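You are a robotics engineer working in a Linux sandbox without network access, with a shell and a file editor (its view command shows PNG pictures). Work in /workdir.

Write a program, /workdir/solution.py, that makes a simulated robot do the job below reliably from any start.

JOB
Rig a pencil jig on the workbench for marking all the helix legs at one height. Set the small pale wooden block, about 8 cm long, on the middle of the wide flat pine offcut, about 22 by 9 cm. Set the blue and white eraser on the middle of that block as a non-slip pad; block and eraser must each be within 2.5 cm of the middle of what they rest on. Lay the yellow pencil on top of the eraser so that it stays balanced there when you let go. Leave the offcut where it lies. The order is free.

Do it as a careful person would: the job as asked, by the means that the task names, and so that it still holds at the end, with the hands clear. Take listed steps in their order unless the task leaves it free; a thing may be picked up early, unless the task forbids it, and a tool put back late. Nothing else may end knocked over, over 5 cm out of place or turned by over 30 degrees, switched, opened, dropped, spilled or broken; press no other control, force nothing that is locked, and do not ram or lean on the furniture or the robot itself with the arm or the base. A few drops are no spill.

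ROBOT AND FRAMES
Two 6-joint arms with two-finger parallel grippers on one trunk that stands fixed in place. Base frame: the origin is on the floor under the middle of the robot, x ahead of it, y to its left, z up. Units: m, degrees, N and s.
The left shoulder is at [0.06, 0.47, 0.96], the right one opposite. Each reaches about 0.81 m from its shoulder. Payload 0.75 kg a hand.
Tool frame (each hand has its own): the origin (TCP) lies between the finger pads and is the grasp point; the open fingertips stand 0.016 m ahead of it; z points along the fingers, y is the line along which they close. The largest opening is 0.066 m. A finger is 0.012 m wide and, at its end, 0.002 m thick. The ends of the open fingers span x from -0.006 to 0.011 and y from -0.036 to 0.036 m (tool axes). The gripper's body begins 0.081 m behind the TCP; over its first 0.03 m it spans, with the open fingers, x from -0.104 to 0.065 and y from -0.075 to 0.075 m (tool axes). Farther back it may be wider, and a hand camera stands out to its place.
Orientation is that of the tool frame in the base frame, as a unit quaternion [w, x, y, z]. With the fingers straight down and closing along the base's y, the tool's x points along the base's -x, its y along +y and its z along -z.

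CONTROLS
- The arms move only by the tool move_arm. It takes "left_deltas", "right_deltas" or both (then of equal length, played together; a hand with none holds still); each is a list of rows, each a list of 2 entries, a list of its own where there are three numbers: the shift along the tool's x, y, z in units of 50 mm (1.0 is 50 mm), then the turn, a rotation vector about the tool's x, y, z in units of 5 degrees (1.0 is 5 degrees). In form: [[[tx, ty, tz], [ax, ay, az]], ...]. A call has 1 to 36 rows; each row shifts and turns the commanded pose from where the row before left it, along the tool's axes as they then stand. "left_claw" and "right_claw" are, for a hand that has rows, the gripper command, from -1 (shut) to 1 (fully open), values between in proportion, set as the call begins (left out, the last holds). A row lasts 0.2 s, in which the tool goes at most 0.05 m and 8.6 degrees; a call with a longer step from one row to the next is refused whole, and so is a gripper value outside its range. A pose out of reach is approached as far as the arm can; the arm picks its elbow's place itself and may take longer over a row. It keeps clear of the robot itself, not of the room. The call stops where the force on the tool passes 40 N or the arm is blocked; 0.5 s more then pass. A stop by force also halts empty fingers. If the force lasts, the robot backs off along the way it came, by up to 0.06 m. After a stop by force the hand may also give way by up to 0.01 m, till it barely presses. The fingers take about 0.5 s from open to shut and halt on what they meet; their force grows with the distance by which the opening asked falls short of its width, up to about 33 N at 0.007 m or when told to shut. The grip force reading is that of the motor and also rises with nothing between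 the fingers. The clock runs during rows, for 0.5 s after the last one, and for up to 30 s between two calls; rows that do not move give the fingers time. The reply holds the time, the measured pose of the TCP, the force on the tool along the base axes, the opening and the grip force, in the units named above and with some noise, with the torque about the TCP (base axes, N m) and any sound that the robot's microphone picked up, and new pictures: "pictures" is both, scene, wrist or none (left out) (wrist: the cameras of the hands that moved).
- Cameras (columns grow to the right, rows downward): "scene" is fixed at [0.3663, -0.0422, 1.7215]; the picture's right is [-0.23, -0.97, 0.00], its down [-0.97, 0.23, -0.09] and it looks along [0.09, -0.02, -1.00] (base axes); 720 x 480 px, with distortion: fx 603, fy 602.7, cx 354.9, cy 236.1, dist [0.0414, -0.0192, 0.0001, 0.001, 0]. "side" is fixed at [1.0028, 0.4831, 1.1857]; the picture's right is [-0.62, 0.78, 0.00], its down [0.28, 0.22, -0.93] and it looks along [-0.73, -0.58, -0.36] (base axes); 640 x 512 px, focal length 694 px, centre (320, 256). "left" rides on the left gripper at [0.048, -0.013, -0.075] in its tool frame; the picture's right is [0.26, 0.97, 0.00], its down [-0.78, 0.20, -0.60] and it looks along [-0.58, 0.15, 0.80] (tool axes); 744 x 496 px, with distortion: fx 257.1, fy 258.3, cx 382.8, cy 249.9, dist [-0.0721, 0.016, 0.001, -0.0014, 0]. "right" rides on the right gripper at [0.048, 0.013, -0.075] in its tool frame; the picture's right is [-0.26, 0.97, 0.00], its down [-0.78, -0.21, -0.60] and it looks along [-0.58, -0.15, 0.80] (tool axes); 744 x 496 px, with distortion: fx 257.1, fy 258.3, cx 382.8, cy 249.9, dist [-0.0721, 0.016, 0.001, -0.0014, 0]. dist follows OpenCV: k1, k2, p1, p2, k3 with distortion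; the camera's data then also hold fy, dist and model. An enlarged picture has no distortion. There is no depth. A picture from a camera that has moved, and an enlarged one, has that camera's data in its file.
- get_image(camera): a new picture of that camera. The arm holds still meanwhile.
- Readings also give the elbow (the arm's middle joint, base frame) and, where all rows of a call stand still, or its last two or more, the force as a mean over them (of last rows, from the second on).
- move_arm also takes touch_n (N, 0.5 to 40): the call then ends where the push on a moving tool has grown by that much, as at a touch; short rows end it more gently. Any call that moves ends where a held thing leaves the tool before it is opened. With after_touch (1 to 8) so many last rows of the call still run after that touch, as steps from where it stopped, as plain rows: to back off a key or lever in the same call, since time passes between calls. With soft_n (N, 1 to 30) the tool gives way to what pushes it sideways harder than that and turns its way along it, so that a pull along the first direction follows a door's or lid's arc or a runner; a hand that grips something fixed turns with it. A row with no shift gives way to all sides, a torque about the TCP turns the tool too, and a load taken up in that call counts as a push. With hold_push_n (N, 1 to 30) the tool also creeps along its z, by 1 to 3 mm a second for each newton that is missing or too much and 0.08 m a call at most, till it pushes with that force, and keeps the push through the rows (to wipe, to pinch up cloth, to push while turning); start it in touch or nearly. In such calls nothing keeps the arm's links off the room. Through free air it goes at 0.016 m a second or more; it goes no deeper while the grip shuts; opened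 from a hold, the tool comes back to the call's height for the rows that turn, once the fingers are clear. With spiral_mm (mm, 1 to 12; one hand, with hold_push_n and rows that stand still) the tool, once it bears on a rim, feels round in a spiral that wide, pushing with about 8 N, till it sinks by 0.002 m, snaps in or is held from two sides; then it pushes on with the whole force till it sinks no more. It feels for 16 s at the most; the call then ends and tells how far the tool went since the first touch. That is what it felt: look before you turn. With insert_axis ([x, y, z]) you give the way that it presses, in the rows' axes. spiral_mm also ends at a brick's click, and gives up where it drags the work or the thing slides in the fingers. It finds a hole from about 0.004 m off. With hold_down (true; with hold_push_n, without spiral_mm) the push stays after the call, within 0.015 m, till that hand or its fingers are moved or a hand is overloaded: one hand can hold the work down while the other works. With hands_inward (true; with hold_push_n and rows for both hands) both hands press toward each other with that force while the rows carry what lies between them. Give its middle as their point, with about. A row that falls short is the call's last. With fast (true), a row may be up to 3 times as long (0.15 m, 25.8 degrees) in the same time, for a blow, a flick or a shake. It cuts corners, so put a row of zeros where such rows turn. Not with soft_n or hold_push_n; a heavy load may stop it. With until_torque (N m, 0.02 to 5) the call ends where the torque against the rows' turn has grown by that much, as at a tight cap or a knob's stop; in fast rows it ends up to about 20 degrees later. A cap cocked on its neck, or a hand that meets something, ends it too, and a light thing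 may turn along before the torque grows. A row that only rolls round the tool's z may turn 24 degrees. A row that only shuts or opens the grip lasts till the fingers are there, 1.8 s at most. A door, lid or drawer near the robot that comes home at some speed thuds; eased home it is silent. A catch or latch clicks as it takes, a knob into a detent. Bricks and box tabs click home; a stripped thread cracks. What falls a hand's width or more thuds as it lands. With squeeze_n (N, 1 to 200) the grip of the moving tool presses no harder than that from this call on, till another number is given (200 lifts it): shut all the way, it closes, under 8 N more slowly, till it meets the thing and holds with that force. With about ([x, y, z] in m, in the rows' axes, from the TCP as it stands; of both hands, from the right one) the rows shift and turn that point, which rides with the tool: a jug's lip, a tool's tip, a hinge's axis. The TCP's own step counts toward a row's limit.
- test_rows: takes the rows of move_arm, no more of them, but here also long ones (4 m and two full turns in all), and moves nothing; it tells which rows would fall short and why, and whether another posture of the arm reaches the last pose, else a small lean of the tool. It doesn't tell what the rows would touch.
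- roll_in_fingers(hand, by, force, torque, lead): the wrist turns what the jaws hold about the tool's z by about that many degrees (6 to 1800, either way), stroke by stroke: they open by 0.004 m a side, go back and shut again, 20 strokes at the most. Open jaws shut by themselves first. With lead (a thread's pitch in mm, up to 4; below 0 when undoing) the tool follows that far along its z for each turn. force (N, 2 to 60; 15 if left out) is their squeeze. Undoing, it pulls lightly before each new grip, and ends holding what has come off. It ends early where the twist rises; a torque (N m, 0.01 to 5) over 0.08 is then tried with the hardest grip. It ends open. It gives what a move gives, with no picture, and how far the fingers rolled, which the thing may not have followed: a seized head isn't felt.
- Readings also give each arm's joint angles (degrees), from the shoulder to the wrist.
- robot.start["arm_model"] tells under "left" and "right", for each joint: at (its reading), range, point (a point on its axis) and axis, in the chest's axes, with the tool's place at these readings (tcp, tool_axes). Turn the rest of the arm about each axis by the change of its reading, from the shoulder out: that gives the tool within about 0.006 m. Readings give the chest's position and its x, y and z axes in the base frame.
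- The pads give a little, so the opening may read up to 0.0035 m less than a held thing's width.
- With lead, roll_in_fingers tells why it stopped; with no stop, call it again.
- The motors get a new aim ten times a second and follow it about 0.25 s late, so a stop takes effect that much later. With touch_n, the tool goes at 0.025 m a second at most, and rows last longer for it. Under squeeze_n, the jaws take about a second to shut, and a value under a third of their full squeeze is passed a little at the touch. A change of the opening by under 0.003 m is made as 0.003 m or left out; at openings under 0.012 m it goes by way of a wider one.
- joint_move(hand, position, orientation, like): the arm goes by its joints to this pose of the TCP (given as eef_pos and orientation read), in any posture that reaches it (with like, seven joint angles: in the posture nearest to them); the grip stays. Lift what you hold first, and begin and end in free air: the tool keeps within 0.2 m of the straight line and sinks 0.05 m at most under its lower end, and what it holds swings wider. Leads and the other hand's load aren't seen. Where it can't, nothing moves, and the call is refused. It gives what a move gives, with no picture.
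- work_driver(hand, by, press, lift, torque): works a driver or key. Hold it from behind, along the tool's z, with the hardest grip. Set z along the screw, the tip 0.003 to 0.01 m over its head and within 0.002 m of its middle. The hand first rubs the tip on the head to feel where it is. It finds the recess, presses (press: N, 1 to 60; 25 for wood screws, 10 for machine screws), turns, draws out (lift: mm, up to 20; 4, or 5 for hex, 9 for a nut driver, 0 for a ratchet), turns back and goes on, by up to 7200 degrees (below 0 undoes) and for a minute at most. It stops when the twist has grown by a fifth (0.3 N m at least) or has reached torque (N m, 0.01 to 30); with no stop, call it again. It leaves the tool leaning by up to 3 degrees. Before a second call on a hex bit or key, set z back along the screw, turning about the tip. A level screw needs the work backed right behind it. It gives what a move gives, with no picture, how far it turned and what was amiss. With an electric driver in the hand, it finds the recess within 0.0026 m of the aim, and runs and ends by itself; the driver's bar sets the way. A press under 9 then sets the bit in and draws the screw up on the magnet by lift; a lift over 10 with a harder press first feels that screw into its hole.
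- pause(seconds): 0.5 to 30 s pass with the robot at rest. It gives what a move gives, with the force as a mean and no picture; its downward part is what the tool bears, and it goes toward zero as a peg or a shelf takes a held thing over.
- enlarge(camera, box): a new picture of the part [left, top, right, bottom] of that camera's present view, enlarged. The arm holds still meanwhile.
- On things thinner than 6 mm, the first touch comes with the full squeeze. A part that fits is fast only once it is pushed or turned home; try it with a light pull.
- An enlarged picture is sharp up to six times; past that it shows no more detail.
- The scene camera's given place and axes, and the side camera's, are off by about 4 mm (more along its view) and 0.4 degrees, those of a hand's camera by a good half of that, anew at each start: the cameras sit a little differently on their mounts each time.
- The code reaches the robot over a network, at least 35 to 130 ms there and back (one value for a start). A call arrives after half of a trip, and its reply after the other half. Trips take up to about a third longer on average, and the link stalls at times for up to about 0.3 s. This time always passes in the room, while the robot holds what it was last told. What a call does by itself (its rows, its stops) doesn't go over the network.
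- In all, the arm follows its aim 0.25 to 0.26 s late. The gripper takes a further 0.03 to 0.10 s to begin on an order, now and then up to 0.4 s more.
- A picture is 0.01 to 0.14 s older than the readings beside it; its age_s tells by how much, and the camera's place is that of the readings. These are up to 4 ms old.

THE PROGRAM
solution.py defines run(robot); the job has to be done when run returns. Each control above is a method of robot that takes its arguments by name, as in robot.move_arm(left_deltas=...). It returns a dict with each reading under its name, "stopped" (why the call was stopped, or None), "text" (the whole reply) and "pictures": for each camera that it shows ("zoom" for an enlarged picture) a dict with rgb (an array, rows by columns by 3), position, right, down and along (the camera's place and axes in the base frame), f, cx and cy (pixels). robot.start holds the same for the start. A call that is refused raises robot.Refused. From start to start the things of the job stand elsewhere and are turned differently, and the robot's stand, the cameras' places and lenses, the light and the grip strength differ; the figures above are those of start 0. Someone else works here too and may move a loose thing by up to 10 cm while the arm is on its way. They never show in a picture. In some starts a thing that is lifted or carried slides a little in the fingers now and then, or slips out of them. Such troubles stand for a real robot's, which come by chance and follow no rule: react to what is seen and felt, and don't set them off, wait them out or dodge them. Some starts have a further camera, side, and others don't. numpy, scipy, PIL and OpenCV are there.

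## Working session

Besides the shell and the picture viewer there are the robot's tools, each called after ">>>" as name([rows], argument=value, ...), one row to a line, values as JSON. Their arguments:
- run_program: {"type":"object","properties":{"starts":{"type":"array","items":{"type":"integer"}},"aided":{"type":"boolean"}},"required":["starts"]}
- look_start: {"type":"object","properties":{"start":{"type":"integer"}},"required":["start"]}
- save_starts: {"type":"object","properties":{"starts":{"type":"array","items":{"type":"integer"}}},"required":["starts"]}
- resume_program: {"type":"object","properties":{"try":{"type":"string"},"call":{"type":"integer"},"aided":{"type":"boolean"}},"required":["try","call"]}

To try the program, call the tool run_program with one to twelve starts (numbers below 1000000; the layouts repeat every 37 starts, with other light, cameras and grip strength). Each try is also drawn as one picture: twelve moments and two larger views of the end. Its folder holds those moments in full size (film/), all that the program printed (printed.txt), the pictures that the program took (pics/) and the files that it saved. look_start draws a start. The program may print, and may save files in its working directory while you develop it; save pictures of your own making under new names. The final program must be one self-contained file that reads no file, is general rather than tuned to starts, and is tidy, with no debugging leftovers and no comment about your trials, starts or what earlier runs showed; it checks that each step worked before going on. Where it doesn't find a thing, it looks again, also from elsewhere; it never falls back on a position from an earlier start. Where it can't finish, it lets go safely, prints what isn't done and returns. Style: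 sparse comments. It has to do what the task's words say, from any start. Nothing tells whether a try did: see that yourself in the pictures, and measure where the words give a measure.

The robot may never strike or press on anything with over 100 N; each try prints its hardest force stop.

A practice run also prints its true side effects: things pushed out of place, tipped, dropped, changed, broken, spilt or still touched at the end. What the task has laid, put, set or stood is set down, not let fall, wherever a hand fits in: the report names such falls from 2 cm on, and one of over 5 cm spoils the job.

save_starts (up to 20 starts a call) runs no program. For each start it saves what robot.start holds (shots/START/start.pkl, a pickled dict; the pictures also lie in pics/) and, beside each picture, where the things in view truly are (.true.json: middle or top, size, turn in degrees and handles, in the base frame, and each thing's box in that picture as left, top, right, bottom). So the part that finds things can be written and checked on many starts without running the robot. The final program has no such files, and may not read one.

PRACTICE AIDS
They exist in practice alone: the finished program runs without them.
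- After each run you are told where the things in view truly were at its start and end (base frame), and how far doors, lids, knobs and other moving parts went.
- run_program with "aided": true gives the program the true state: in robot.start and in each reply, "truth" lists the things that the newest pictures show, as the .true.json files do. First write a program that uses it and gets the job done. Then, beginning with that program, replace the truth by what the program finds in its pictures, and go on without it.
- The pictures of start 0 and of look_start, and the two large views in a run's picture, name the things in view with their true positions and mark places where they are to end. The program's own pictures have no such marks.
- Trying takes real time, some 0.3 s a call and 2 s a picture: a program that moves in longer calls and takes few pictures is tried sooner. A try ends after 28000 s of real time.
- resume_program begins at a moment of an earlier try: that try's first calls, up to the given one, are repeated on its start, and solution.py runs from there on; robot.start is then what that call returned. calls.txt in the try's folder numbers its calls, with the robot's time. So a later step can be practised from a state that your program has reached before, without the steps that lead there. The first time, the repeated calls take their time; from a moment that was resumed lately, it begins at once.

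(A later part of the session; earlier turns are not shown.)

>>> run_program(starts=[2,3,4,5,6,7,8,9,10,11,12,13], aided=true)

```text
start 2: the program ran to its end; ended at 310 s after 233 calls; force stops 0; side effects: none; picture: runs/007_start2/film.png
truly, at the start (base frame, m): riser block middle [0.504, -0.068, 0.819], turned 0.0 degrees; pine offcut middle [0.522, 0.103, 0.809], turned 40.0 degrees; eraser middle [0.598, -0.257, 0.806], turned 0.0 degrees; pencil middle [0.471, 0.292, 0.803], turned -158.0 degrees
truly, at the end (base frame, m): riser block middle [0.528, 0.103, 0.838], turned 166.0 degrees; pine offcut middle [0.522, 0.103, 0.809], turned 40.0 degrees; eraser middle [0.531, 0.102, 0.863], turned 161.0 degrees; pencil middle [0.53, 0.1, 0.872], turned 160.0 degrees
truly, parts that move: first batten screw turns from 0 (shut) to 1800 (open) degrees: -0 at the start, -0 to -0 on the way, -0 at the end; second screw shank slides from 0 (shut) to 14 (open) mm: 11.2 at the start, 11.2 to 11.2 on the way, 11.2 at the end
The jig is rigged.

start 3: the program ran to its end; ended at 197 s after 143 calls; force stops 0; side effects: none; picture: runs/007_start3/film.png
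truly, at the start (base frame, m): riser block middle [0.652, -0.134, 0.819], turned 0.0 degrees; pine offcut middle [0.492, 0.03, 0.809], turned 3.0 degrees; eraser middle [0.476, -0.057, 0.806], turned 0.0 degrees; pencil middle [0.472, 0.193, 0.803], turned 111.0 degrees
truly, at the end (base frame, m): riser block middle [0.488, 0.031, 0.838], turned 73.0 degrees; pine offcut middle [0.492, 0.03, 0.809], turned 3.0 degrees; eraser middle [0.483, 0.031, 0.863], turned 74.0 degrees; pencil middle [0.484, 0.04, 0.872], turned 88.0 degrees
truly, parts that move: first batten screw turns from 0 (shut) to 1800 (open) degrees: -0 at the start, -0 to -0 on the way, -0 at the end; second batten screw turns from 0 (shut) to 1800 (open) degrees: 1440 at the start, 1440 to 1440 on the way, 1440 at the end; second screw shank slides from 0 (shut) to 14 (open) mm: 11.2 at the start, 11.2 to 11.2 on the way, 11.2 at the end
The jig is rigged.

start 4: the program ran to its end; ended at 168 s after 130 calls; force stops 0; side effects: none; picture: runs/007_start4/film.png
truly, at the start (base frame, m): riser block middle [0.497, -0.006, 0.819], turned 0.0 degrees; pine offcut middle [0.527, 0.151, 0.809], turned -9.0 degrees; eraser middle [0.443, 0.042, 0.806], turned 0.0 degrees; pencil middle [0.548, 0.317, 0.803], turned 149.0 degrees
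truly, at the end (base frame, m): riser block middle [0.529, 0.146, 0.838], turned -18.0 degrees; pine offcut middle [0.527, 0.151, 0.809], turned -9.0 degrees; eraser middle [0.528, 0.145, 0.863], turned -28.0 degrees; pencil middle [0.522, 0.148, 0.872], turned 145.0 degrees
The jig is rigged.

start 5: the program ran to its end; ended at 241 s after 174 calls; force stops 0; side effects: none; picture: runs/007_start5/film.png
truly, at the start (base frame, m): riser block middle [0.48, -0.013, 0.819], turned 0.0 degrees; pine offcut middle [0.554, 0.188, 0.809], turned -96.0 degrees; eraser middle [0.566, -0.217, 0.806], turned 0.0 degrees; pencil middle [0.448, 0.237, 0.803], turned -79.0 degrees
truly, at the end (base frame, m): riser block middle [0.552, 0.182, 0.838], turned -46.0 degrees; pine offcut middle [0.554, 0.188, 0.809], turned -96.0 degrees; eraser middle [0.551, 0.176, 0.863], turned 134.0 degrees; pencil middle [0.544, 0.178, 0.872], turned -46.0 degrees
truly, parts that move: first batten screw turns from 0 (shut) to 1800 (open) degrees: -0 at the start, -0 to -0 on the way, -0 at the end; second batten screw turns from 0 (shut) to 1800 (open) degrees: 1440 at the start, 1440 to 1440 on the way, 1440 at the end
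Trying again: the eraser isn't where it was.
The jig is rigged.

start 6: the program ran to its end; ended at 279 s after 214 calls; force stops 0; side effects: none; picture: runs/007_start6/film.png
truly, at the start (base frame, m): riser block middle [0.499, 0.108, 0.819], turned 0.0 degrees; pine offcut middle [0.518, 0.217, 0.809], turned 3.0 degrees; eraser middle [0.503, -0.139, 0.806], turned 0.0 degrees; pencil middle [0.474, 0.334, 0.803], turned 0.0 degrees
truly, at the end (base frame, m): riser block middle [0.524, 0.214, 0.838], turned -17.0 degrees; pine offcut middle [0.518, 0.217, 0.809], turned 3.0 degrees; eraser middle [0.488, 0.147, 0.806], turned 160.0 degrees; pencil middle [0.516, 0.153, 0.813], turned -12.0 degrees
truly, parts that move: first batten screw turns from 0 (shut) to 1800 (open) degrees: -0 at the start, -0 to -0 on the way, -0 at the end
[112 145] STOPPED stopped in row 6 (left hand): the held thing left the tool; the commanded pose is now the measured one
Trying again: the eraser isn't in the fingers.
Trying again: there is no way to take the eraser.
Trying again: there is no way to take the eraser.
Trying again: there is no way to take the eraser.
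Trying again: there is no way to take the eraser.
Trying again: there is no way to take the eraser.
Trying again: there is no way to take the eraser.
Trying again: there is no way to take the eraser.
Trying again: there is no way to take the eraser.
Trying again: there is no way to take the eraser.
Trying again: there is no way to take the eraser.
Trying again: there is no way to take the eraser.
Not done.

start 7: the program ran to its end; ended at 341 s after 249 calls; force stops 0; side effects: none; picture: runs/007_start7/film.png
truly, at the start (base frame, m): riser block middle [0.522, -0.01, 0.819], turned 0.0 degrees; pine offcut middle [0.519, 0.155, 0.809], turned 11.0 degrees; eraser middle [0.488, -0.079, 0.806], turned 0.0 degrees; pencil middle [0.558, 0.368, 0.803], turned 2.0 degrees
truly, at the end (base frame, m): riser block middle [0.518, 0.154, 0.838], turned 23.0 degrees; pine offcut middle [0.519, 0.155, 0.809], turned 11.0 degrees; eraser middle [0.509, 0.181, 0.83], turned -156.0 degrees; pencil middle [0.51, 0.176, 0.844], turned 23.0 degrees
[65 86] STOPPED stopped in row 8 (right hand): the held thing left the tool; the commanded pose is now the measured one
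Trying again: the eraser isn't in the fingers.
Trying again: the eraser isn't where it was.
[141 195] STOPPED stopped in row 5 (left hand): the held thing left the tool; the commanded pose is now the measured one
Trying again: the eraser isn't in the fingers.
Trying again: there is no way to take the eraser.
Trying again: there is no way to take the eraser.
Trying again: there is no way to take the eraser.
Trying again: there is no way to take the eraser.
Trying again: there is no way to take the eraser.
Trying again: there is no way to take the eraser.
Trying again: there is no way to take the eraser.
Trying again: there is no way to take the eraser.
Trying again: there is no way to take the eraser.
Not done.

start 8: the program ran to its end; ended at 173 s after 126 calls; force stops 0; side effects: none; picture: runs/007_start8/film.png
truly, at the start (base frame, m): riser block middle [0.501, -0.096, 0.819], turned 0.0 degrees; pine offcut middle [0.549, 0.029, 0.809], turned 171.0 degrees; eraser middle [0.651, -0.101, 0.806], turned 0.0 degrees; pencil middle [0.488, 0.264, 0.803], turned 77.0 degrees
truly, at the end (base frame, m): riser block middle [0.559, 0.032, 0.838], turned 42.0 degrees; pine offcut middle [0.549, 0.029, 0.809], turned 171.0 degrees; eraser middle [0.563, 0.039, 0.863], turned 33.0 degrees; pencil middle [0.552, 0.039, 0.872], turned 174.0 degrees; tape measure middle [0.74, 0.57, 0.833], turned 70.0 degrees
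truly, parts that move: second batten screw turns from 0 (shut) to 1800 (open) degrees: 1440 at the start, 1440 to 1440 on the way, 1440 at the end; first batten screw turns from 0 (shut) to 1800 (open) degrees: -0 at the start, -0 to -0 on the way, -0 at the end; second screw shank slides from 0 (shut) to 14 (open) mm: 11.2 at the start, 11.2 to 11.2 on the way, 11.2 at the end
The jig is rigged.

start 9: the program ran to its end; ended at 249 s after 194 calls; force stops 0; side effects: none; picture: runs/007_start9/film.png
truly, at the start (base frame, m): riser block middle [0.624, 0.036, 0.819], turned 0.0 degrees; pine offcut middle [0.547, 0.169, 0.809], turned 15.0 degrees; eraser middle [0.612, -0.07, 0.806], turned 0.0 degrees; pencil middle [0.552, 0.282, 0.803], turned -170.0 degrees
truly, at the end (base frame, m): riser block middle [0.547, 0.172, 0.838], turned 21.0 degrees; pine offcut middle [0.547, 0.169, 0.809], turned 15.0 degrees; eraser middle [0.549, 0.175, 0.863], turned -170.0 degrees; pencil middle [0.546, 0.178, 0.872], turned -174.0 degrees
truly, parts that move: first batten screw turns from 0 (shut) to 1800 (open) degrees: -0 at the start, -0 to -0 on the way, -0 at the end
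The jig is rigged.

start 10: the program ran to its end; ended at 188 s after 128 calls; force stops 0; side effects: none; picture: runs/007_start10/film.png
truly, at the start (base frame, m): riser block middle [0.564, 0.024, 0.819], turned 0.0 degrees; pine offcut middle [0.531, 0.112, 0.809], turned -177.0 degrees; eraser middle [0.5, -0.038, 0.806], turned 0.0 degrees; pencil middle [0.528, 0.304, 0.803], turned 159.0 degrees
truly, at the end (base frame, m): riser block middle [0.536, 0.109, 0.838], turned -16.0 degrees; pine offcut middle [0.531, 0.112, 0.809], turned -177.0 degrees; eraser middle [0.538, 0.107, 0.863], turned -18.0 degrees; pencil middle [0.534, 0.109, 0.872], turned 156.0 degrees
Trying again: the eraser isn't where it was.
The jig is rigged.

start 11: the program ran to its end; ended at 239 s after 174 calls; force stops 0; side effects: none; picture: runs/007_start11/film.png
truly, at the start (base frame, m): riser block middle [0.648, -0.137, 0.819], turned 0.0 degrees; pine offcut middle [0.581, 0.023, 0.809], turned 86.0 degrees; eraser middle [0.425, -0.168, 0.806], turned 0.0 degrees; pencil middle [0.444, 0.206, 0.803], turned -73.0 degrees; first batten screw middle [0.73, -0.3, 0.817], turned to -0.0 degrees (shut 0.0, open 1800.0); square-tip screwdriver middle [0.79, -0.379, 0.814], turned 2.0 degrees
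truly, at the end (base frame, m): riser block middle [0.581, 0.026, 0.838], turned 41.0 degrees; pine offcut middle [0.581, 0.023, 0.809], turned 86.0 degrees; eraser middle [0.58, 0.027, 0.863], turned 144.0 degrees; pencil middle [0.578, 0.03, 0.872], turned -36.0 degrees
truly, parts that move: first batten screw turns from 0 (shut) to 1800 (open) degrees: -0 at the start, -0 to -0 on the way, -0 at the end; second batten screw turns from 0 (shut) to 1800 (open) degrees: 1440 at the start, 1440 to 1440 on the way, 1440 at the end; second screw shank slides from 0 (shut) to 14 (open) mm: 11.2 at the start, 11.2 to 11.2 on the way, 11.2 at the end
The jig is rigged.

start 12: the program ran to its end; ended at 297 s after 200 calls; force stops 0; side effects: none; picture: runs/007_start12/film.png
truly, at the start (base frame, m): riser block middle [0.435, 0.043, 0.819], turned 0.0 degrees; pine offcut middle [0.471, 0.247, 0.809], turned -122.0 degrees; eraser middle [0.457, -0.132, 0.806], turned 0.0 degrees; pencil middle [0.611, 0.315, 0.803], turned -92.0 degrees; pencil middle [0.79, 0.455, 0.803], turned -5.0 degrees
truly, at the end (base frame, m): riser block middle [0.482, 0.247, 0.838], turned 47.0 degrees; pine offcut middle [0.471, 0.247, 0.809], turned -122.0 degrees; eraser middle [0.495, 0.253, 0.863], turned -132.0 degrees; pencil middle [0.499, 0.253, 0.872], turned 47.0 degrees
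truly, parts that move: second batten screw turns from 0 (shut) to 1800 (open) degrees: 1440 at the start, 1440 to 1440 on the way, 1440 at the end; second screw shank slides from 0 (shut) to 14 (open) mm: 11.2 at the start, 11.2 to 11.2 on the way, 11.2 at the end; third batten screw turns from 0 (shut) to 1800 (open) degrees: 1440 at the start, 1440 to 1440 on the way, 1440 at the end; third screw shank slides from 0 (shut) to 14 (open) mm: 11.2 at the start, 11.2 to 11.2 on the way, 11.2 at the end
Trying again: the eraser isn't where it was.
Trying again: the pencil isn't in the fingers.
The jig is rigged.

start 13: the program crashed; ended at 53 s after 33 calls; force stops 0; side effects: riser is still touched; riser does not stay where it was left; picture: runs/007_start13/film.png
truly, at the start (base frame, m): riser block middle [0.614, -0.075, 0.819], turned 0.0 degrees; pine offcut middle [0.538, 0.072, 0.809], turned 130.0 degrees; eraser middle [0.625, -0.124, 0.806], turned 0.0 degrees; pencil middle [0.598, 0.314, 0.803], turned 5.0 degrees
truly, at the end (base frame, m): riser block middle [0.537, 0.073, 0.886], turned 44.0 degrees; pine offcut middle [0.538, 0.072, 0.809], turned 130.0 degrees; eraser middle [0.625, -0.124, 0.806], turned 0.0 degrees; pencil middle [0.598, 0.314, 0.803], turned 5.0 degrees; square-tip screwdriver middle [0.84, -0.279, 0.814], turned 2.0 degrees
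Traceback (most recent call last):
  File "solution.py", line 1033, in transfer
    self.release(arm, goal, axes, max(grasp.opening, 0.05))
    ~~~~~~~~~~~~^^^^^^^^^^^^^^^^^^^^^^^^^^^^^^^^^^^^^^^^^^^
  File "solution.py", line 997, in release
    contact = arm.lower(goal - 0.025 * UP, axes)
  File "solution.py", line 688, in lower
    free = self.send([pose], rest=0)
  File "solution.py", line 623, in send
    self.read(self.robot.move_arm(**{self.side + "_deltas": rows[:36]}, **options))
              ~~~~~~~~~~~~~~~~~~~^^^^^^^^^^^^^^^^^^^^^^^^^^^^^^^^^^^^^^^^^^^^^^^^^
  File "solution.py", line 1097, in call
    r = f(**kw)
Refused: row 1 steps farther than a row can; nothing moved

During handling of the above exception, another exception occurred:

Traceback (most recent call last):
  File "solution.py", line 1117, in run
    try: _run(Recorder(robot))
         ~~~~^^^^^^^^^^^^^^^^^
  File "solution.py", line 1059, in run
    Job(robot).run()
    ~~~~~~~~~~~~~~^^
  File "solution.py", line 1052, in run
    self.transfer(*self.unfinished()[0])
    ~~~~~~~~~~~~~^^^^^^^^^^^^^^^^^^^^^^^
  File "solution.py", line 1039, in transfer
    arm.go(np.r_[start[:2], level], start_axes)
    ~~~~~~^^^^^^^^^^^^^^^^^^^^^^^^^^^^^^^^^^^^^
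  File "solution.py", line 668, in go
    free = self.send(self.course(position, axes, step))
  File "solution.py", line 623, in send
    self.read(self.robot.move_arm(**{self.side + "_deltas": rows[:36]}, **options))
              ~~~~~~~~~~~~~~~~~~~^^^^^^^^^^^^^^^^^^^^^^^^^^^^^^^^^^^^^^^^^^^^^^^^^
  File "solution.py", line 1097, in call
    r = f(**kw)
Refused: row 1 steps farther than a row can; nothing moved
```

```bash
cd /workdir; ls; ls runs; wc -l src/*; cat src/00_head.py src/30_arm.py
```

```text
dev
pics
runs
shots
solution.py
src
start0
003_start0
004_start4
005_start0
005_start2
006_start0
006_start1
007_start10
007_start11
007_start12
007_start13
007_start2
007_start3
007_start4
007_start5
007_start6
007_start7
007_start8
007_start9
   66 src/00_head.py
  296 src/10_vision.py
  188 src/20_survey.py
  157 src/30_arm.py
  180 src/40_plan.py
  172 src/50_job.py
 1059 total
"""Rigs the pencil jig: block on the offcut, eraser on the block, yellow pencil on the eraser."""
from collections import namedtuple
from dataclasses import dataclass, replace

import cv2
import numpy as np
from scipy.spatial.transform import Rotation

BENCH_Z = 0.80
SIZES = {"offcut": (0.220, 0.089, 0.019), "block": (0.076, 0.038, 0.038),
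         "eraser": (0.062, 0.022, 0.012), "pencil": (0.180, 0.008, 0.007)}
STEPS = (("block", "offcut"), ("eraser", "block"), ("pencil", "eraser"))
SIDES = ("left", "right")
UP = np.array([0.0, 0.0, 1.0])


class Retry(Exception):
    """A step didn't work out; the bench has to be looked over again."""


def turn_z(degrees):
    c, s = np.cos(np.radians(degrees)), np.sin(np.radians(degrees))
    return np.array([[c, -s, 0.0], [s, c, 0.0], [0.0, 0.0, 1.0]])


def wrap(degrees, period=360.0):
    return (degrees + period / 2) % period - period / 2


def bearing(vector):
    return np.degrees(np.arctan2(vector[1], vector[0]))


@dataclass
class Thing:
    name: str
    centre: np.ndarray
    yaw: float
    size: np.ndarray
    pitch: float = 0.0
    rests_on: str = "bench"

    @property
    def axes(self):
        c, s = np.cos(np.radians(self.pitch)), np.sin(np.radians(self.pitch))
        return turn_z(self.yaw) @ np.array([[c, 0.0, -s], [0.0, 1.0, 0.0], [s, 0.0, c]])

    @property
    def top(self):
        return self.centre[2] + self.size[2] / 2

    @property
    def foot(self):
        return self.centre[2] - self.size[2] / 2

    def local(self, points):
        return (points - self.centre) @ self.axes

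    def world(self, points):
        return points @ self.axes.T + self.centre

    def distance(self, points, dims=3):
        """Signed distance to the thing's box (dims=3) or its footprint (dims=2)."""
        d = (np.abs(self.local(points)) - self.size / 2)[..., :dims]
        return np.linalg.norm(np.maximum(d, 0), axis=-1) + np.minimum(d.max(axis=-1), 0)


# ---------------------------------------------------------------- arms

UPPER_ARM, FOREARM, HAND = 0.3059, 0.300, 0.1997
SHOULDERS = {"left": np.array([0.06, 0.47, 0.96]), "right": np.array([0.06, -0.47, 0.96])}
TOOL_IN_WRIST = np.array([[0.0, 0.0, 1.0], [0.0, 1.0, 0.0], [-1.0, 0.0, 0.0]])
OPEN, CREEP, MOST_REACH = 0.066, 0.002, 0.587
# Degrees by which each joint's aim has to lead it to overcome friction, going up and going down.
LEAD = np.array([[0.22, 0.35, 0.45, 0.20, 0.25, 0.15], [-0.22, -1.35, -0.65, -0.20, -0.25, -0.15]])


def tool_axes(heading, tilt):
    """Fingers closing level, leaning from straight down by tilt toward heading."""
    h, t = np.broadcast_arrays(np.radians(heading), np.radians(tilt))
    x = np.stack([-np.cos(t) * np.cos(h), -np.cos(t) * np.sin(h), -np.sin(t)], -1)
    y = np.stack([-np.sin(h), np.cos(h), 0 * h], -1)
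    return np.stack([x, y, np.cross(x, y)], -1)


def joints(side, position, axes):
    """Joint angles (degrees) for a tool pose, and the wrist's distance from the shoulder."""
    wrist = position - HAND * axes[..., 2] - SHOULDERS[side]
    reach = np.linalg.norm(wrist, axis=-1)
    swing = np.arctan2(wrist[..., 1], wrist[..., 0])
    bend = np.arccos(np.clip((reach ** 2 - UPPER_ARM ** 2 - FOREARM ** 2) / (2 * UPPER_ARM * FOREARM), -1, 1))
    dip = -np.arcsin(wrist[..., 2] / reach) - np.arctan2(FOREARM * np.sin(bend), UPPER_ARM + FOREARM * np.cos(bend))
    forearm = tool_axes(np.degrees(swing), 90 - np.degrees(dip + bend)) @ TOOL_IN_WRIST.T
    m = np.swapaxes(forearm, -1, -2) @ axes @ TOOL_IN_WRIST.T
    roll = np.arctan2(m[..., 1, 0], -m[..., 2, 0])
    pitch = np.arccos(np.clip(m[..., 0, 0], -1, 1))
    spin = np.arctan2(m[..., 0, 1], m[..., 0, 2])
    return np.degrees(np.stack([swing, dip, bend, roll, pitch, spin], -1)), reach


def tool_pose(side, q):
    upper = Rotation.from_euler("ZY", q[:2], degrees=True).as_matrix()
    forearm = Rotation.from_euler("ZY", [q[0], q[1] + q[2]], degrees=True).as_matrix()
    axes = forearm @ Rotation.from_euler("XYX", q[3:], degrees=True).as_matrix() @ TOOL_IN_WRIST
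    return SHOULDERS[side] + UPPER_ARM * upper[:, 0] + FOREARM * forearm[:, 0] + HAND * axes[:, 2], axes


def heading_of(axes):
    return np.degrees(np.arctan2(-axes[0, 1], axes[1, 1]))


class Arm:
    """Drives one arm so that its readings, not just its aim, arrive at a pose."""

    def __init__(self, robot, side):
        self.robot, self.side = robot, side
        self.read(robot.start)
        self.aim = (self.position, self.axes)
        self.holding = None

    def read(self, reply):
        self.reply = reply
        self.position = np.array(reply[self.side + "_eef_pos"], float)
        self.axes = Rotation.from_quat(np.roll(reply[self.side + "_orientation"], -1)).as_matrix()
        self.width = reply[self.side + "_grip_width"]
        self.q = joints(self.side, self.position, self.axes)[0]

    def lag(self):
        return joints(self.side, *self.aim)[0] - self.q

    def send(self, poses, rest=1, **options):
        rows = []
        for position, axes in poses:
            turn = Rotation.from_matrix(self.aim[1].T @ axes).as_rotvec(degrees=True)
            rows.append([(self.aim[1].T @ (position - self.aim[0]) / 0.05).tolist(), (turn / 5).tolist()])
            self.aim = (position, axes)
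        rows += [[[0.0] * 3, [0.0] * 3]] * rest
        while rows:
            self.read(self.robot.move_arm(**{self.side + "_deltas": rows[:36]}, **options))
            rows = rows[36:]
            if self.reply["stopped"]:
                self.aim = (self.position, self.axes)
                return False
        return True

    def line(self, position, axes, step):
        """Joint angles along a way that keeps the wrist within reach and a held thing level."""
        start, end = heading_of(self.axes), heading_of(axes)
        lean = turn_z(-start) @ self.axes
        change = Rotation.from_matrix(lean.T @ turn_z(-end) @ axes).as_rotvec()
        s = np.linspace(0, 1, 200)[:, None]
        frames = (Rotation.from_euler("z", start + s * (end - start), degrees=True)
                  * Rotation.from_matrix(lean) * Rotation.from_rotvec(s * change)).as_matrix()
        points = self.position + s * (position - self.position)
        fingers = frames[:, :2, 2]
        points[:, :2] += HAND * (fingers - fingers[0] - s * (fingers[-1] - fingers[0]))
        q = joints(self.side, points, frames)[0]
        effort = np.maximum(np.linalg.norm(np.diff(points, axis=0), axis=1) / step,
                            np.abs(np.diff(q, axis=0)).max(axis=1) / 6)
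        effort = np.maximum(effort, (abs(end - start) + np.degrees(np.linalg.norm(change))) / 199 / 5)
        done = np.r_[0, np.cumsum(effort)]
        marks = np.linspace(0, done[-1], int(done[-1]) + 2)[1:]
        return q[np.minimum(np.searchsorted(done, marks), 199)]

    def course(self, position, axes, step):
        """Aims along the way to a pose, each joint's aim leading by its friction."""
        before, lead, poses = self.q, self.lag(), []
        for q in self.line(position, axes, step):
            change = q - before
            wanted = np.where(change > 0, np.maximum(LEAD[0], lead), np.minimum(LEAD[1], lead))
            lead = lead + (wanted - lead) * np.clip(np.abs(change) / 0.1, 0, 1)
            poses.append(tool_pose(self.side, q + lead))
            before = q
        return poses

    def within_reach(self, position, axes):
        inward = (SHOULDERS[self.side] - position + HAND * axes[:, 2]) * [1, 1, 0]
        excess = max(joints(self.side, position, axes)[1] - MOST_REACH, 0.0)
        return position + excess * inward / np.linalg.norm(inward)

    def go(self, position, axes, step=0.025, tolerance=0.012):
        position = self.within_reach(position, axes)
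        for _ in range(4):
            free = self.send(self.course(position, axes, step))
            self.check_hold()
            log("  go", self.side, "err", ((self.position - position) * 1000).round(1), "reach %.3f" % joints(self.side, position, axes)[1], "lag", self.lag().round(2), self.reply[self.side + "_wrist_force"], self.width)
            if free and np.linalg.norm(position - self.position) < tolerance:
                return
            step = min(step, 0.01)
        raise Retry(f"the {self.side} arm doesn't get to its place")

    def grip(self, width, **options):
        self.send([], rest=5, **{self.side + "_claw": float(np.clip(2 * width / OPEN - 1, -1, 1))}, **options)

    def check_hold(self):
        if self.holding and self.width < 0.4 * min(SIZES[self.holding][1:]):
            name, self.holding = self.holding, None
            raise Retry(f"the {name} isn't in the fingers")

    def lower(self, position, axes):
        """Creeps down toward position. Gives the height at which something bore the hand up, if any."""
        heights = [self.position[2]]
        for pose in self.course(position, axes, CREEP):
            free = self.send([pose], rest=0)
            self.check_hold()
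            heights.append(self.position[2])
            log("  lower", ((self.position - position) * 1000).round(1), self.lag().round(2), self.reply[self.side + "_wrist_force"])
            travel = heights[0] - heights[-1]
            stalled = len(heights) > 3 and travel > 0.003 and heights[-4] - heights[-1] < 0.7 * CREEP
            if stalled or not free or (len(heights) - 1) * CREEP - travel > 0.014:
                return min(heights[max(-3, -len(heights))], heights[-1] + 0.001)
        return None

    def ease(self, height):
        """Takes the push off what the hand bears on, and goes on till the hand is at this height."""
        q, lead = self.q, LEAD.mean(axis=0)
        for _ in range(16):
            self.send([tool_pose(self.side, q + lead)], rest=0)
            self.check_hold()
            log("  ease %.1f" % ((self.position[2] - height) * 1000), self.lag().round(2), self.reply[self.side + "_wrist_force"])
            if self.position[2] > height - 0.0004:
                return
            lead[1] -= 0.3 if lead[1] > -1.0 else 0.18
```

```bash
cd /workdir; cat src/40_plan.py src/50_job.py
```

```text
# ---------------------------------------------------------------- planning

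TILTS = np.arange(10.0, 53.0, 3.0)
HEADINGS = np.arange(-135.0, 136.0, 7.5)
HOVER = 0.04
SKEW = {"block": 25.0, "eraser": 30.0, "pencil": 35.0}
RELAY_COST = 6.0
Grasp = namedtuple("Grasp", "side heading tilt depth opening")


def grasp_offset(heading, tilt, tip_height, name):
    """From the middle of a thing's underside to the TCP, with the fingertips tip_height above it."""
    h, t = np.broadcast_arrays(np.radians(heading), np.radians(tilt))
    rise = tip_height + 0.016 * np.cos(t) + 0.011 * np.sin(t)
    contact = min(SIZES[name][2] / 2, 0.012) + tip_height
    back = np.minimum((rise - contact) * np.tan(t), 0.016 * np.sin(t) - 0.0025 * np.cos(t))
    return np.stack([-back * np.cos(h), -back * np.sin(h), rise], -1)


def hand_points(opening):
    """Points on the outside of the fingers and the gripper's body, in the tool frame."""
    points = []
    for sign in (-1, 1):
        for back in (0.0, 0.012, 0.025, 0.04, 0.06, 0.08):
            for x in (-0.006 - 0.15 * back, 0.011 + 0.15 * back):
                for thick in (0.0, 0.003 + 0.4 * back):
                    points.append((x, sign * (opening / 2 + thick), 0.016 - back))
    points += [(x, y, z) for x in (-0.104, -0.04, 0.0, 0.04) for y in np.linspace(-0.075, 0.075, 7) for z in (-0.081,)]
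    points += [(x, y, z) for x in (0.04, 0.065) for y in np.linspace(-0.075, 0.075, 7) for z in (-0.081, -0.111)]
    return np.array(points)


def pose_cost(side, position, heading, tilt, opening, obstacles):
    """How awkward it is to have the hand there; infinite where it can't be done."""
    axes = tool_axes(heading, tilt)
    q, reach = joints(side, position + HOVER / 2 * UP, axes)
    roll, pitch, spin = np.abs(q[..., 3]), q[..., 4], np.abs(q[..., 5])
    cost = (np.maximum(reach - 0.54, 0) / 0.02) ** 2 + (np.maximum(30 - pitch, 0) / 12) ** 2
    cost += (roll / 60) ** 2 + (np.maximum(spin - 90, 0) / 40) ** 2
    cost[(reach > 0.585) | (reach < 0.25) | (roll > 85) | (pitch < 12) | (pitch > 115) | (spin > 150)] = np.inf
    usable = np.isfinite(cost)
    if obstacles and usable.any():
        shape = cost.shape
        points = (np.broadcast_to(position, shape + (3,))[usable][:, None]
                  + hand_points(opening) @ np.swapaxes(np.broadcast_to(axes, shape + (3, 3))[usable], 1, 2))
        gap = np.min([thing.distance(points).min(axis=1) for thing in obstacles], axis=0)
        cost[usable] += np.where(gap < 0.001, np.inf, (np.maximum(0.012 - gap, 0) / 0.004) ** 2)
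    return cost


def grips(name):
    """Ways to hold a thing: fingertip height over its underside, opening and cost."""
    return {"block": [(0.010, 0.066, 0.0), (0.017, 0.062, 0.7), (0.024, 0.060, 2.0)],
            "eraser": [(0.002, 0.056, 0.0), (0.002, 0.042, 1.0), (0.002, 0.034, 3.0)],
            "pencil": [(0.0005, 0.036, 0.0), (0.0005, 0.022, 1.5)]}[name]


def tilt_cost(tilt):
    return ((tilt - 22) / 16) ** 2 + (np.maximum(tilt - 43, 0) / 5) ** 2


def sweep_cost(thing, skews, obstacles):
    """The fingers turn a thing that they take askew; it needs room for that."""
    cost = (skews / SKEW[thing.name] * 2.2) ** 2
    ends = np.array([(x, y, 0) for x in np.linspace(-0.5, 0.5, 7) for y in (-0.5, 0.5)]) * thing.size
    for i, skew in enumerate(skews):
        swept = replace(thing, yaw=thing.yaw + skew).world(ends)
        if skew and any(o.top > thing.foot + 0.002 and o.distance(swept, 2).min() < 0.003 for o in obstacles):
            cost[i] += 4
    return cost


class Planner:
    """Chooses arm, lean and heading for moving one thing, by way of a spot on the bench if need be."""

    def __init__(self, things, name, base, room):
        self.name, self.things, self.base, self.room = name, things, things[base], room
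        self.others = [thing for key, thing in things.items() if key != name]
        self.relays = None

    def stack_cost(self, yaw):
        """How well the things still to come can be laid along a thing that lies at this yaw."""
        if self.name == "pencil":
            return np.zeros_like(yaw)
        heading, tilt = HEADINGS[:, None], TILTS[None]
        spot = self.base.centre * [1, 1, 0] + (BENCH_Z + 0.069) * UP + grasp_offset(heading, tilt, 0.0, "pencil")
        best = np.inf
        for side in SIDES:
            cost = (pose_cost(side, spot, heading, tilt, OPEN, []) + tilt_cost(tilt)).min(axis=1)
            if "pencil" in self.things:
                reach = np.linalg.norm((self.things["pencil"].centre - SHOULDERS[side])[:2])
                cost += RELAY_COST * (reach > 0.69)
            best = np.minimum(best, (cost + self.crossing_cost("pencil", HEADINGS - yaw[:, None])).min(axis=1))
        return np.minimum(best, 30.0) * (1.0 if self.name == "eraser" else 0.6)

    @staticmethod
    def crossing_cost(name, angle):
        return {"block": 0.5, "eraser": 2.5, "pencil": 8.0}[name] * np.sin(np.radians(angle)) ** 2

    def final_costs(self, side, tilts, tip_height):
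        """Cost of setting the thing on its base, by heading and tilt."""
        heading, tilt = HEADINGS[:, None], tilts[None]
        spot = np.r_[self.base.centre[:2], self.base.top] + grasp_offset(heading, tilt, tip_height, self.name)
        others = [thing for thing in self.others if thing.top > self.base.top + 0.002]
        return (pose_cost(side, spot, heading, tilt, OPEN, others)
                + (self.crossing_cost(self.name, HEADINGS - self.base.yaw) + self.stack_cost(HEADINGS))[:, None])

    def free_spots(self):
        """Bare places on the bench, as rows of x, y and heading, with a cost for being cramped."""
        x, y, heading = np.meshgrid(np.arange(0.43, 0.66, 0.025), np.arange(-0.3, 0.31, 0.025), HEADINGS[::2])
        spots = np.c_[x.ravel(), y.ravel(), heading.ravel()]
        length, width, _ = SIZES[self.name]
        outline = np.array([(u * length, v * width, 0) for u in np.linspace(-0.5, 0.5, 9) for v in (-0.5, 0.5)])
        points = outline @ np.swapaxes(Rotation.from_euler("z", spots[:, 2:], degrees=True).as_matrix(), 1, 2)
        points += spots[:, None] * [1, 1, 0]
        gap = np.min([thing.distance(points, 2).min(axis=1) for thing in self.others], axis=0)
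        gap = np.minimum(gap, self.room(points).min(axis=1))
        roomy = gap > 0.018
        return spots[roomy], (np.maximum(0.04 - gap[roomy], 0) / 0.012) ** 2

    def spot_costs(self, side, spots, tilts, tip_height):
        heading, tilt = spots[:, 2:], tilts[None]
        position = (spots * [1, 1, 0] + BENCH_Z * UP)[:, None] + grasp_offset(heading, tilt, tip_height, self.name)
        return pose_cost(side, position, heading, tilt, grips(self.name)[0][1], self.others)

    def relay_spots(self):
        """Free spots, each with the cost of bringing the thing from there to its base."""
        if self.relays is None:
            spots, cramped = self.free_spots()
            tip_height, tilts, onward = grips(self.name)[0][0], TILTS[::2], np.full(len(spots), np.inf)
            for side in SIDES:
                final = self.final_costs(side, tilts, tip_height).min(axis=0) + tilt_cost(tilts)
                good = np.isfinite(final)
                for flip in (0, 180) if good.any() else ():
                    turned = np.c_[spots[:, :2], wrap(spots[:, 2] + flip)]
                    costs = self.spot_costs(side, turned, tilts[good], tip_height) + final[good]
                    onward = np.minimum(onward, costs.min(axis=1))
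            self.relays = spots, np.minimum(onward, 100.0) + cramped + RELAY_COST
        return self.relays

    def destination(self, side, tilt, tip_height):
        """Where to go with the thing in hand: cost, middle of its underside, heading, and whether final."""
        tilts = np.array([tilt])
        final = self.final_costs(side, tilts, tip_height)[:, 0]
        best = (final.min(), np.r_[self.base.centre[:2], self.base.top], HEADINGS[final.argmin()], True)
        if best[0] > RELAY_COST:
            spots, onward = self.relay_spots()
            keep = onward <= min(best[0], onward.min(initial=np.inf) + 15)
            if not np.isfinite(self.spot_costs(side, spots[keep], tilts, tip_height)).any():
                keep = onward < best[0]
            costs = self.spot_costs(side, spots[keep], tilts, tip_height)[:, 0] + onward[keep]
            if len(costs) and costs.min() < best[0]:
                x, y, heading = spots[keep][costs.argmin()]
                best = (costs.min(), np.array([x, y, BENCH_Z]), heading, False)
        return best

    def grasp(self):
        thing = self.things[self.name]
        skews = np.linspace(-1, 1, 11) * SKEW[self.name]
        turning = np.tile(sweep_cost(thing, skews, self.others), 2)[:, None]
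        heading, tilt = wrap(thing.yaw + np.r_[skews, skews + 180])[:, None], TILTS[None]
        around = [other for other in self.others if other.top > thing.foot + 0.002]
        options = []
        for side in SIDES:
            for tip_height, opening, extra in grips(self.name):
                spot = np.r_[thing.centre[:2], thing.foot] + grasp_offset(heading, tilt, tip_height, self.name)
                costs = pose_cost(side, spot, heading, tilt, opening, around) + turning + tilt_cost(tilt) + extra
                costs[np.abs(heading[:, 0]) > 150] = np.inf
                options += [(costs[i, j], Grasp(side, heading[i, 0], TILTS[j], tip_height, opening))
                            for j, i in enumerate(costs.argmin(axis=0)) if np.isfinite(costs[i, j])]
        best, onward = (np.inf, None), {}
        for cost, grasp in sorted(options):
            key = (grasp.side, grasp.tilt)
            if cost < best[0] and key not in onward:
                onward[key] = self.destination(grasp.side, grasp.tilt, grasp.depth)[0]
                best = min(best, (cost + onward[key], grasp), key=lambda option: option[0])
        self.cost = best[0]
        return best[1]



# ---------------------------------------------------------------- the job

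TRAVEL_Z = 0.95
SQUEEZE = 20.0
MOST_MOVES = 16


class Sight:
    """Follows from look to look where the things lie as one arm's readings would have it."""

    def __init__(self, robot, arm, things):
        self.robot, self.arm, self.things = robot, arm, things
        self.covariance = doubts([(0.002, 0.001, 2.5) if thing.rests_on != "an edge" else (0.004, 0.006, 5.0)
                                  for thing in things], camera=(3.5, 0.009))
        self.mean = np.zeros(len(self.covariance))
        self.fit = None

    def take_last(self):
        """The last thing leaves the bench with the hand, which is about to change its posture."""
        self.things, self.mean = self.things[:-1], self.mean[:-4] * 0.7
        self.covariance = self.covariance[:-4, :-4] + doubts([(0.0, 0.0, 0.0)] * len(self.things), camera=(2.5, 0.006))

    def look(self, name=None, held=None):
        """Takes a picture; raises Retry if it shows that the named thing isn't in its place."""
        view = View(self.robot.get_image(camera=self.arm.side)["pictures"][self.arm.side])
        view.hide_fingers()
        if held:
            view.hide(view.silhouette(held, 0.004) | view.yellow & (held.name == "pencil"), 3)
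        covariance = self.covariance + doubts([(0.0007, 0.0003, 0.7)] * len(self.things), camera=(0.6, 0.0015))
        self.fit = Fit(view, self.things, covariance, self.mean, self.arm.position).solve(tries=2000)
        self.mean, self.covariance = self.fit.values(), self.fit.covariance()
        log_look(self, name)
        if name is None:
            return None
        index = [thing.name for thing in self.things].index(name)
        if self.fit.quality(index) < 0.25:
            raise Retry(f"the {name} isn't where it was")
        return self.fit.thing(index)


def in_place(thing, base):
    along, across, _ = np.abs(base.local(thing.centre))
    if thing.rests_on != base.name or thing.size[2] > SIZES[thing.name][2]:
        return False
    if thing.name == "pencil":
        return along < base.size[0] / 2 - 0.005 and across < base.size[1] / 2 - 0.002
    return np.hypot(along, across) < 0.019 and across < base.size[1] / 2 - 0.007


class Job:
    def __init__(self, robot):
        self.robot = robot
        self.arms = {side: Arm(robot, side) for side in SIDES}
        self.things, self.room = {}, None

    def park(self, arm):
        place = np.array([0.33, np.sign(SHOULDERS[arm.side][1]) * 0.52, 1.0])
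        if np.linalg.norm(arm.position - place) > 0.04:
            if arm.position[2] < TRAVEL_Z - 0.02:
                arm.go(np.r_[arm.position[:2], TRAVEL_Z], arm.axes, 0.015, tolerance=0.02)
            arm.go(place, tool_axes(0, 10), 0.04, tolerance=0.03)

    def survey(self):
        picture = self.robot.get_image(camera="scene")["pictures"]["scene"]
        things = find_all(picture, {}, self.things)
        if "eraser" in things and things["eraser"].rests_on != "bench":
            corners = View(picture).project(things["eraser"].centre + 0.1 * np.array([[1, 1, 0], [1, -1, 0], [-1, 1, 0], [-1, -1, 0]]))
            box = np.clip([corners.min(axis=0), corners.max(axis=0)], 0, picture["rgb"].shape[1::-1])
            zoom = self.robot.enlarge(camera="scene", box=box.ravel().astype(int).tolist())["pictures"]["zoom"]
            things.update(find_all(zoom, {name: thing for name, thing in things.items() if thing.rests_on == "bench"}, self.things))
        log_survey(things)
        if len(things) < len(SIZES):
            raise Retry("can't see the " + " and the ".join(name for name in SIZES if name not in things))
        self.things, self.room = things, room_map(View(picture), things)

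    def unfinished(self):
        return [(name, base) for name, base in STEPS if not in_place(self.things[name], self.things[base])]

    def pick(self, arm, sight, thing, grasp):
        def pose(seen):
            heading = grasp.heading + seen.yaw - thing.yaw
            underside = np.r_[seen.centre[:2], seen.foot]
            return underside + grasp_offset(heading, grasp.tilt, grasp.depth, thing.name), tool_axes(heading, grasp.tilt)

        goal, axes = pose(thing)
        arm.grip(grasp.opening)
        arm.go(np.r_[goal[:2] - 0.02 * turn_z(grasp.heading)[:2, 0], max(goal[2] + 0.09, TRAVEL_Z - 0.02)], axes, 0.04)
        for height in (0.05, 0.025, 0.01):
            goal, axes = pose(sight.look(thing.name))
            arm.go(goal + height * UP, axes, 0.01 if height > 0.02 else 0.005)
        goal, axes = pose(sight.look(thing.name))
        thin = thing.name != "block"
        beyond = (0.018 if thing.rests_on == "bench" else grasp.depth + 0.002) if thin else 0.0
        contact = arm.lower(goal - beyond * UP, axes)
        log("  contact", contact and round((contact - goal[2] + grasp.depth) * 1000, 1))
        if contact is not None:
            if contact > goal[2] + 0.008:
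                raise Retry(f"the fingers met something above the {thing.name}")
            arm.ease(contact + (grasp.depth if thing.name == "eraser" else -0.001))
        arm.grip(0.0, squeeze_n=SQUEEZE)
        log("  grip", arm.width, ((arm.position - goal) * 1000).round(1))
        arm.holding = thing.name
        arm.check_hold()
        return arm.position - grasp_offset(heading_of(axes), grasp.tilt, grasp.depth, thing.name)

    def release(self, arm, goal, axes, opening):
        """Sets the held thing down by touch and lets go."""
        contact = arm.lower(goal - 0.025 * UP, axes)
        log("  contact", contact and round((contact - goal[2]) * 1000, 1))
        if contact is None:
            raise Retry(f"nothing bears the {arm.holding}")
        arm.ease(contact + 0.0006)
        log("  release", ((arm.position - goal) * 1000).round(1))
        log_truth(self.robot, arm)
        arm.holding = None
        arm.grip(opening)
        arm.go(arm.position + 0.035 * UP, axes, 0.007)

    def transfer(self, name, base):
        planner = Planner(self.things, name, base, self.room)
        thing, grasp = self.things[name], planner.grasp()
        if grasp is None:
            raise Retry(f"there is no way to take the {name}")
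        _, spot, heading, final = planner.destination(grasp.side, grasp.tilt, grasp.depth)
        log("PLAN", name, grasp.side, "heading %.0f skew %.0f tilt %.0f" % (grasp.heading, wrap(grasp.heading - thing.yaw, 180), grasp.tilt), grasp.opening, "->", spot, heading, final, "cost %.1f" % planner.cost)
        arm = self.arms[grasp.side]
        sight = Sight(self.robot, arm, planner.others + [thing])
        self.pick(arm, sight, thing, grasp)
        sight.take_last()

        start, start_axes = arm.position, arm.axes
        offset, axes = grasp_offset(heading, grasp.tilt, grasp.depth, name), tool_axes(heading, grasp.tilt)
        level = max(max(other.top for other in planner.others) + 0.035, spot[2] + HOVER, thing.foot + 0.03) + offset[2]
        arm.go(np.r_[start[:2], level], start_axes, 0.012)
        try:
            goal = spot + offset
            arm.go(np.r_[goal[:2], level + 0.005], axes)
            for height in (0.025, 0.012):
                now = heading_of(arm.axes)
                middle = arm.position - grasp_offset(now, grasp.tilt, grasp.depth, name) + thing.size[2] / 2 * UP
                seen = sight.look(base if final else None, Thing(name, middle, now, thing.size))
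                goal = (np.r_[seen.centre[:2], seen.top] if final else sight.fit.as_read(spot)) + offset
                arm.go(goal + height * UP, axes, 0.008 if height > 0.02 else 0.004)
            self.release(arm, goal, axes, max(grasp.opening, 0.05))
            yaw = heading + 180 * (abs(wrap(thing.yaw - grasp.heading)) > 90)
            self.things[name] = Thing(name, spot + thing.size[2] / 2 * UP, yaw, thing.size)
        finally:
            if arm.holding:
                arm.go(np.r_[arm.position[:2], level], arm.axes, 0.012)
                arm.go(np.r_[start[:2], level], start_axes)
                arm.go(start + 0.02 * UP, start_axes, 0.01)
                self.release(arm, start, start_axes, grasp.opening)

    def run(self):
        for _ in range(MOST_MOVES):
            try:
                for arm in self.arms.values():
                    self.park(arm)
                self.survey()
                if not self.unfinished():
                    print("The jig is rigged.")
                    return
                self.transfer(*self.unfinished()[0])
            except Retry as trouble:
                print(f"Trying again: {trouble}.")
        print("Not done.")


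def run(robot):
    Job(robot).run()
```

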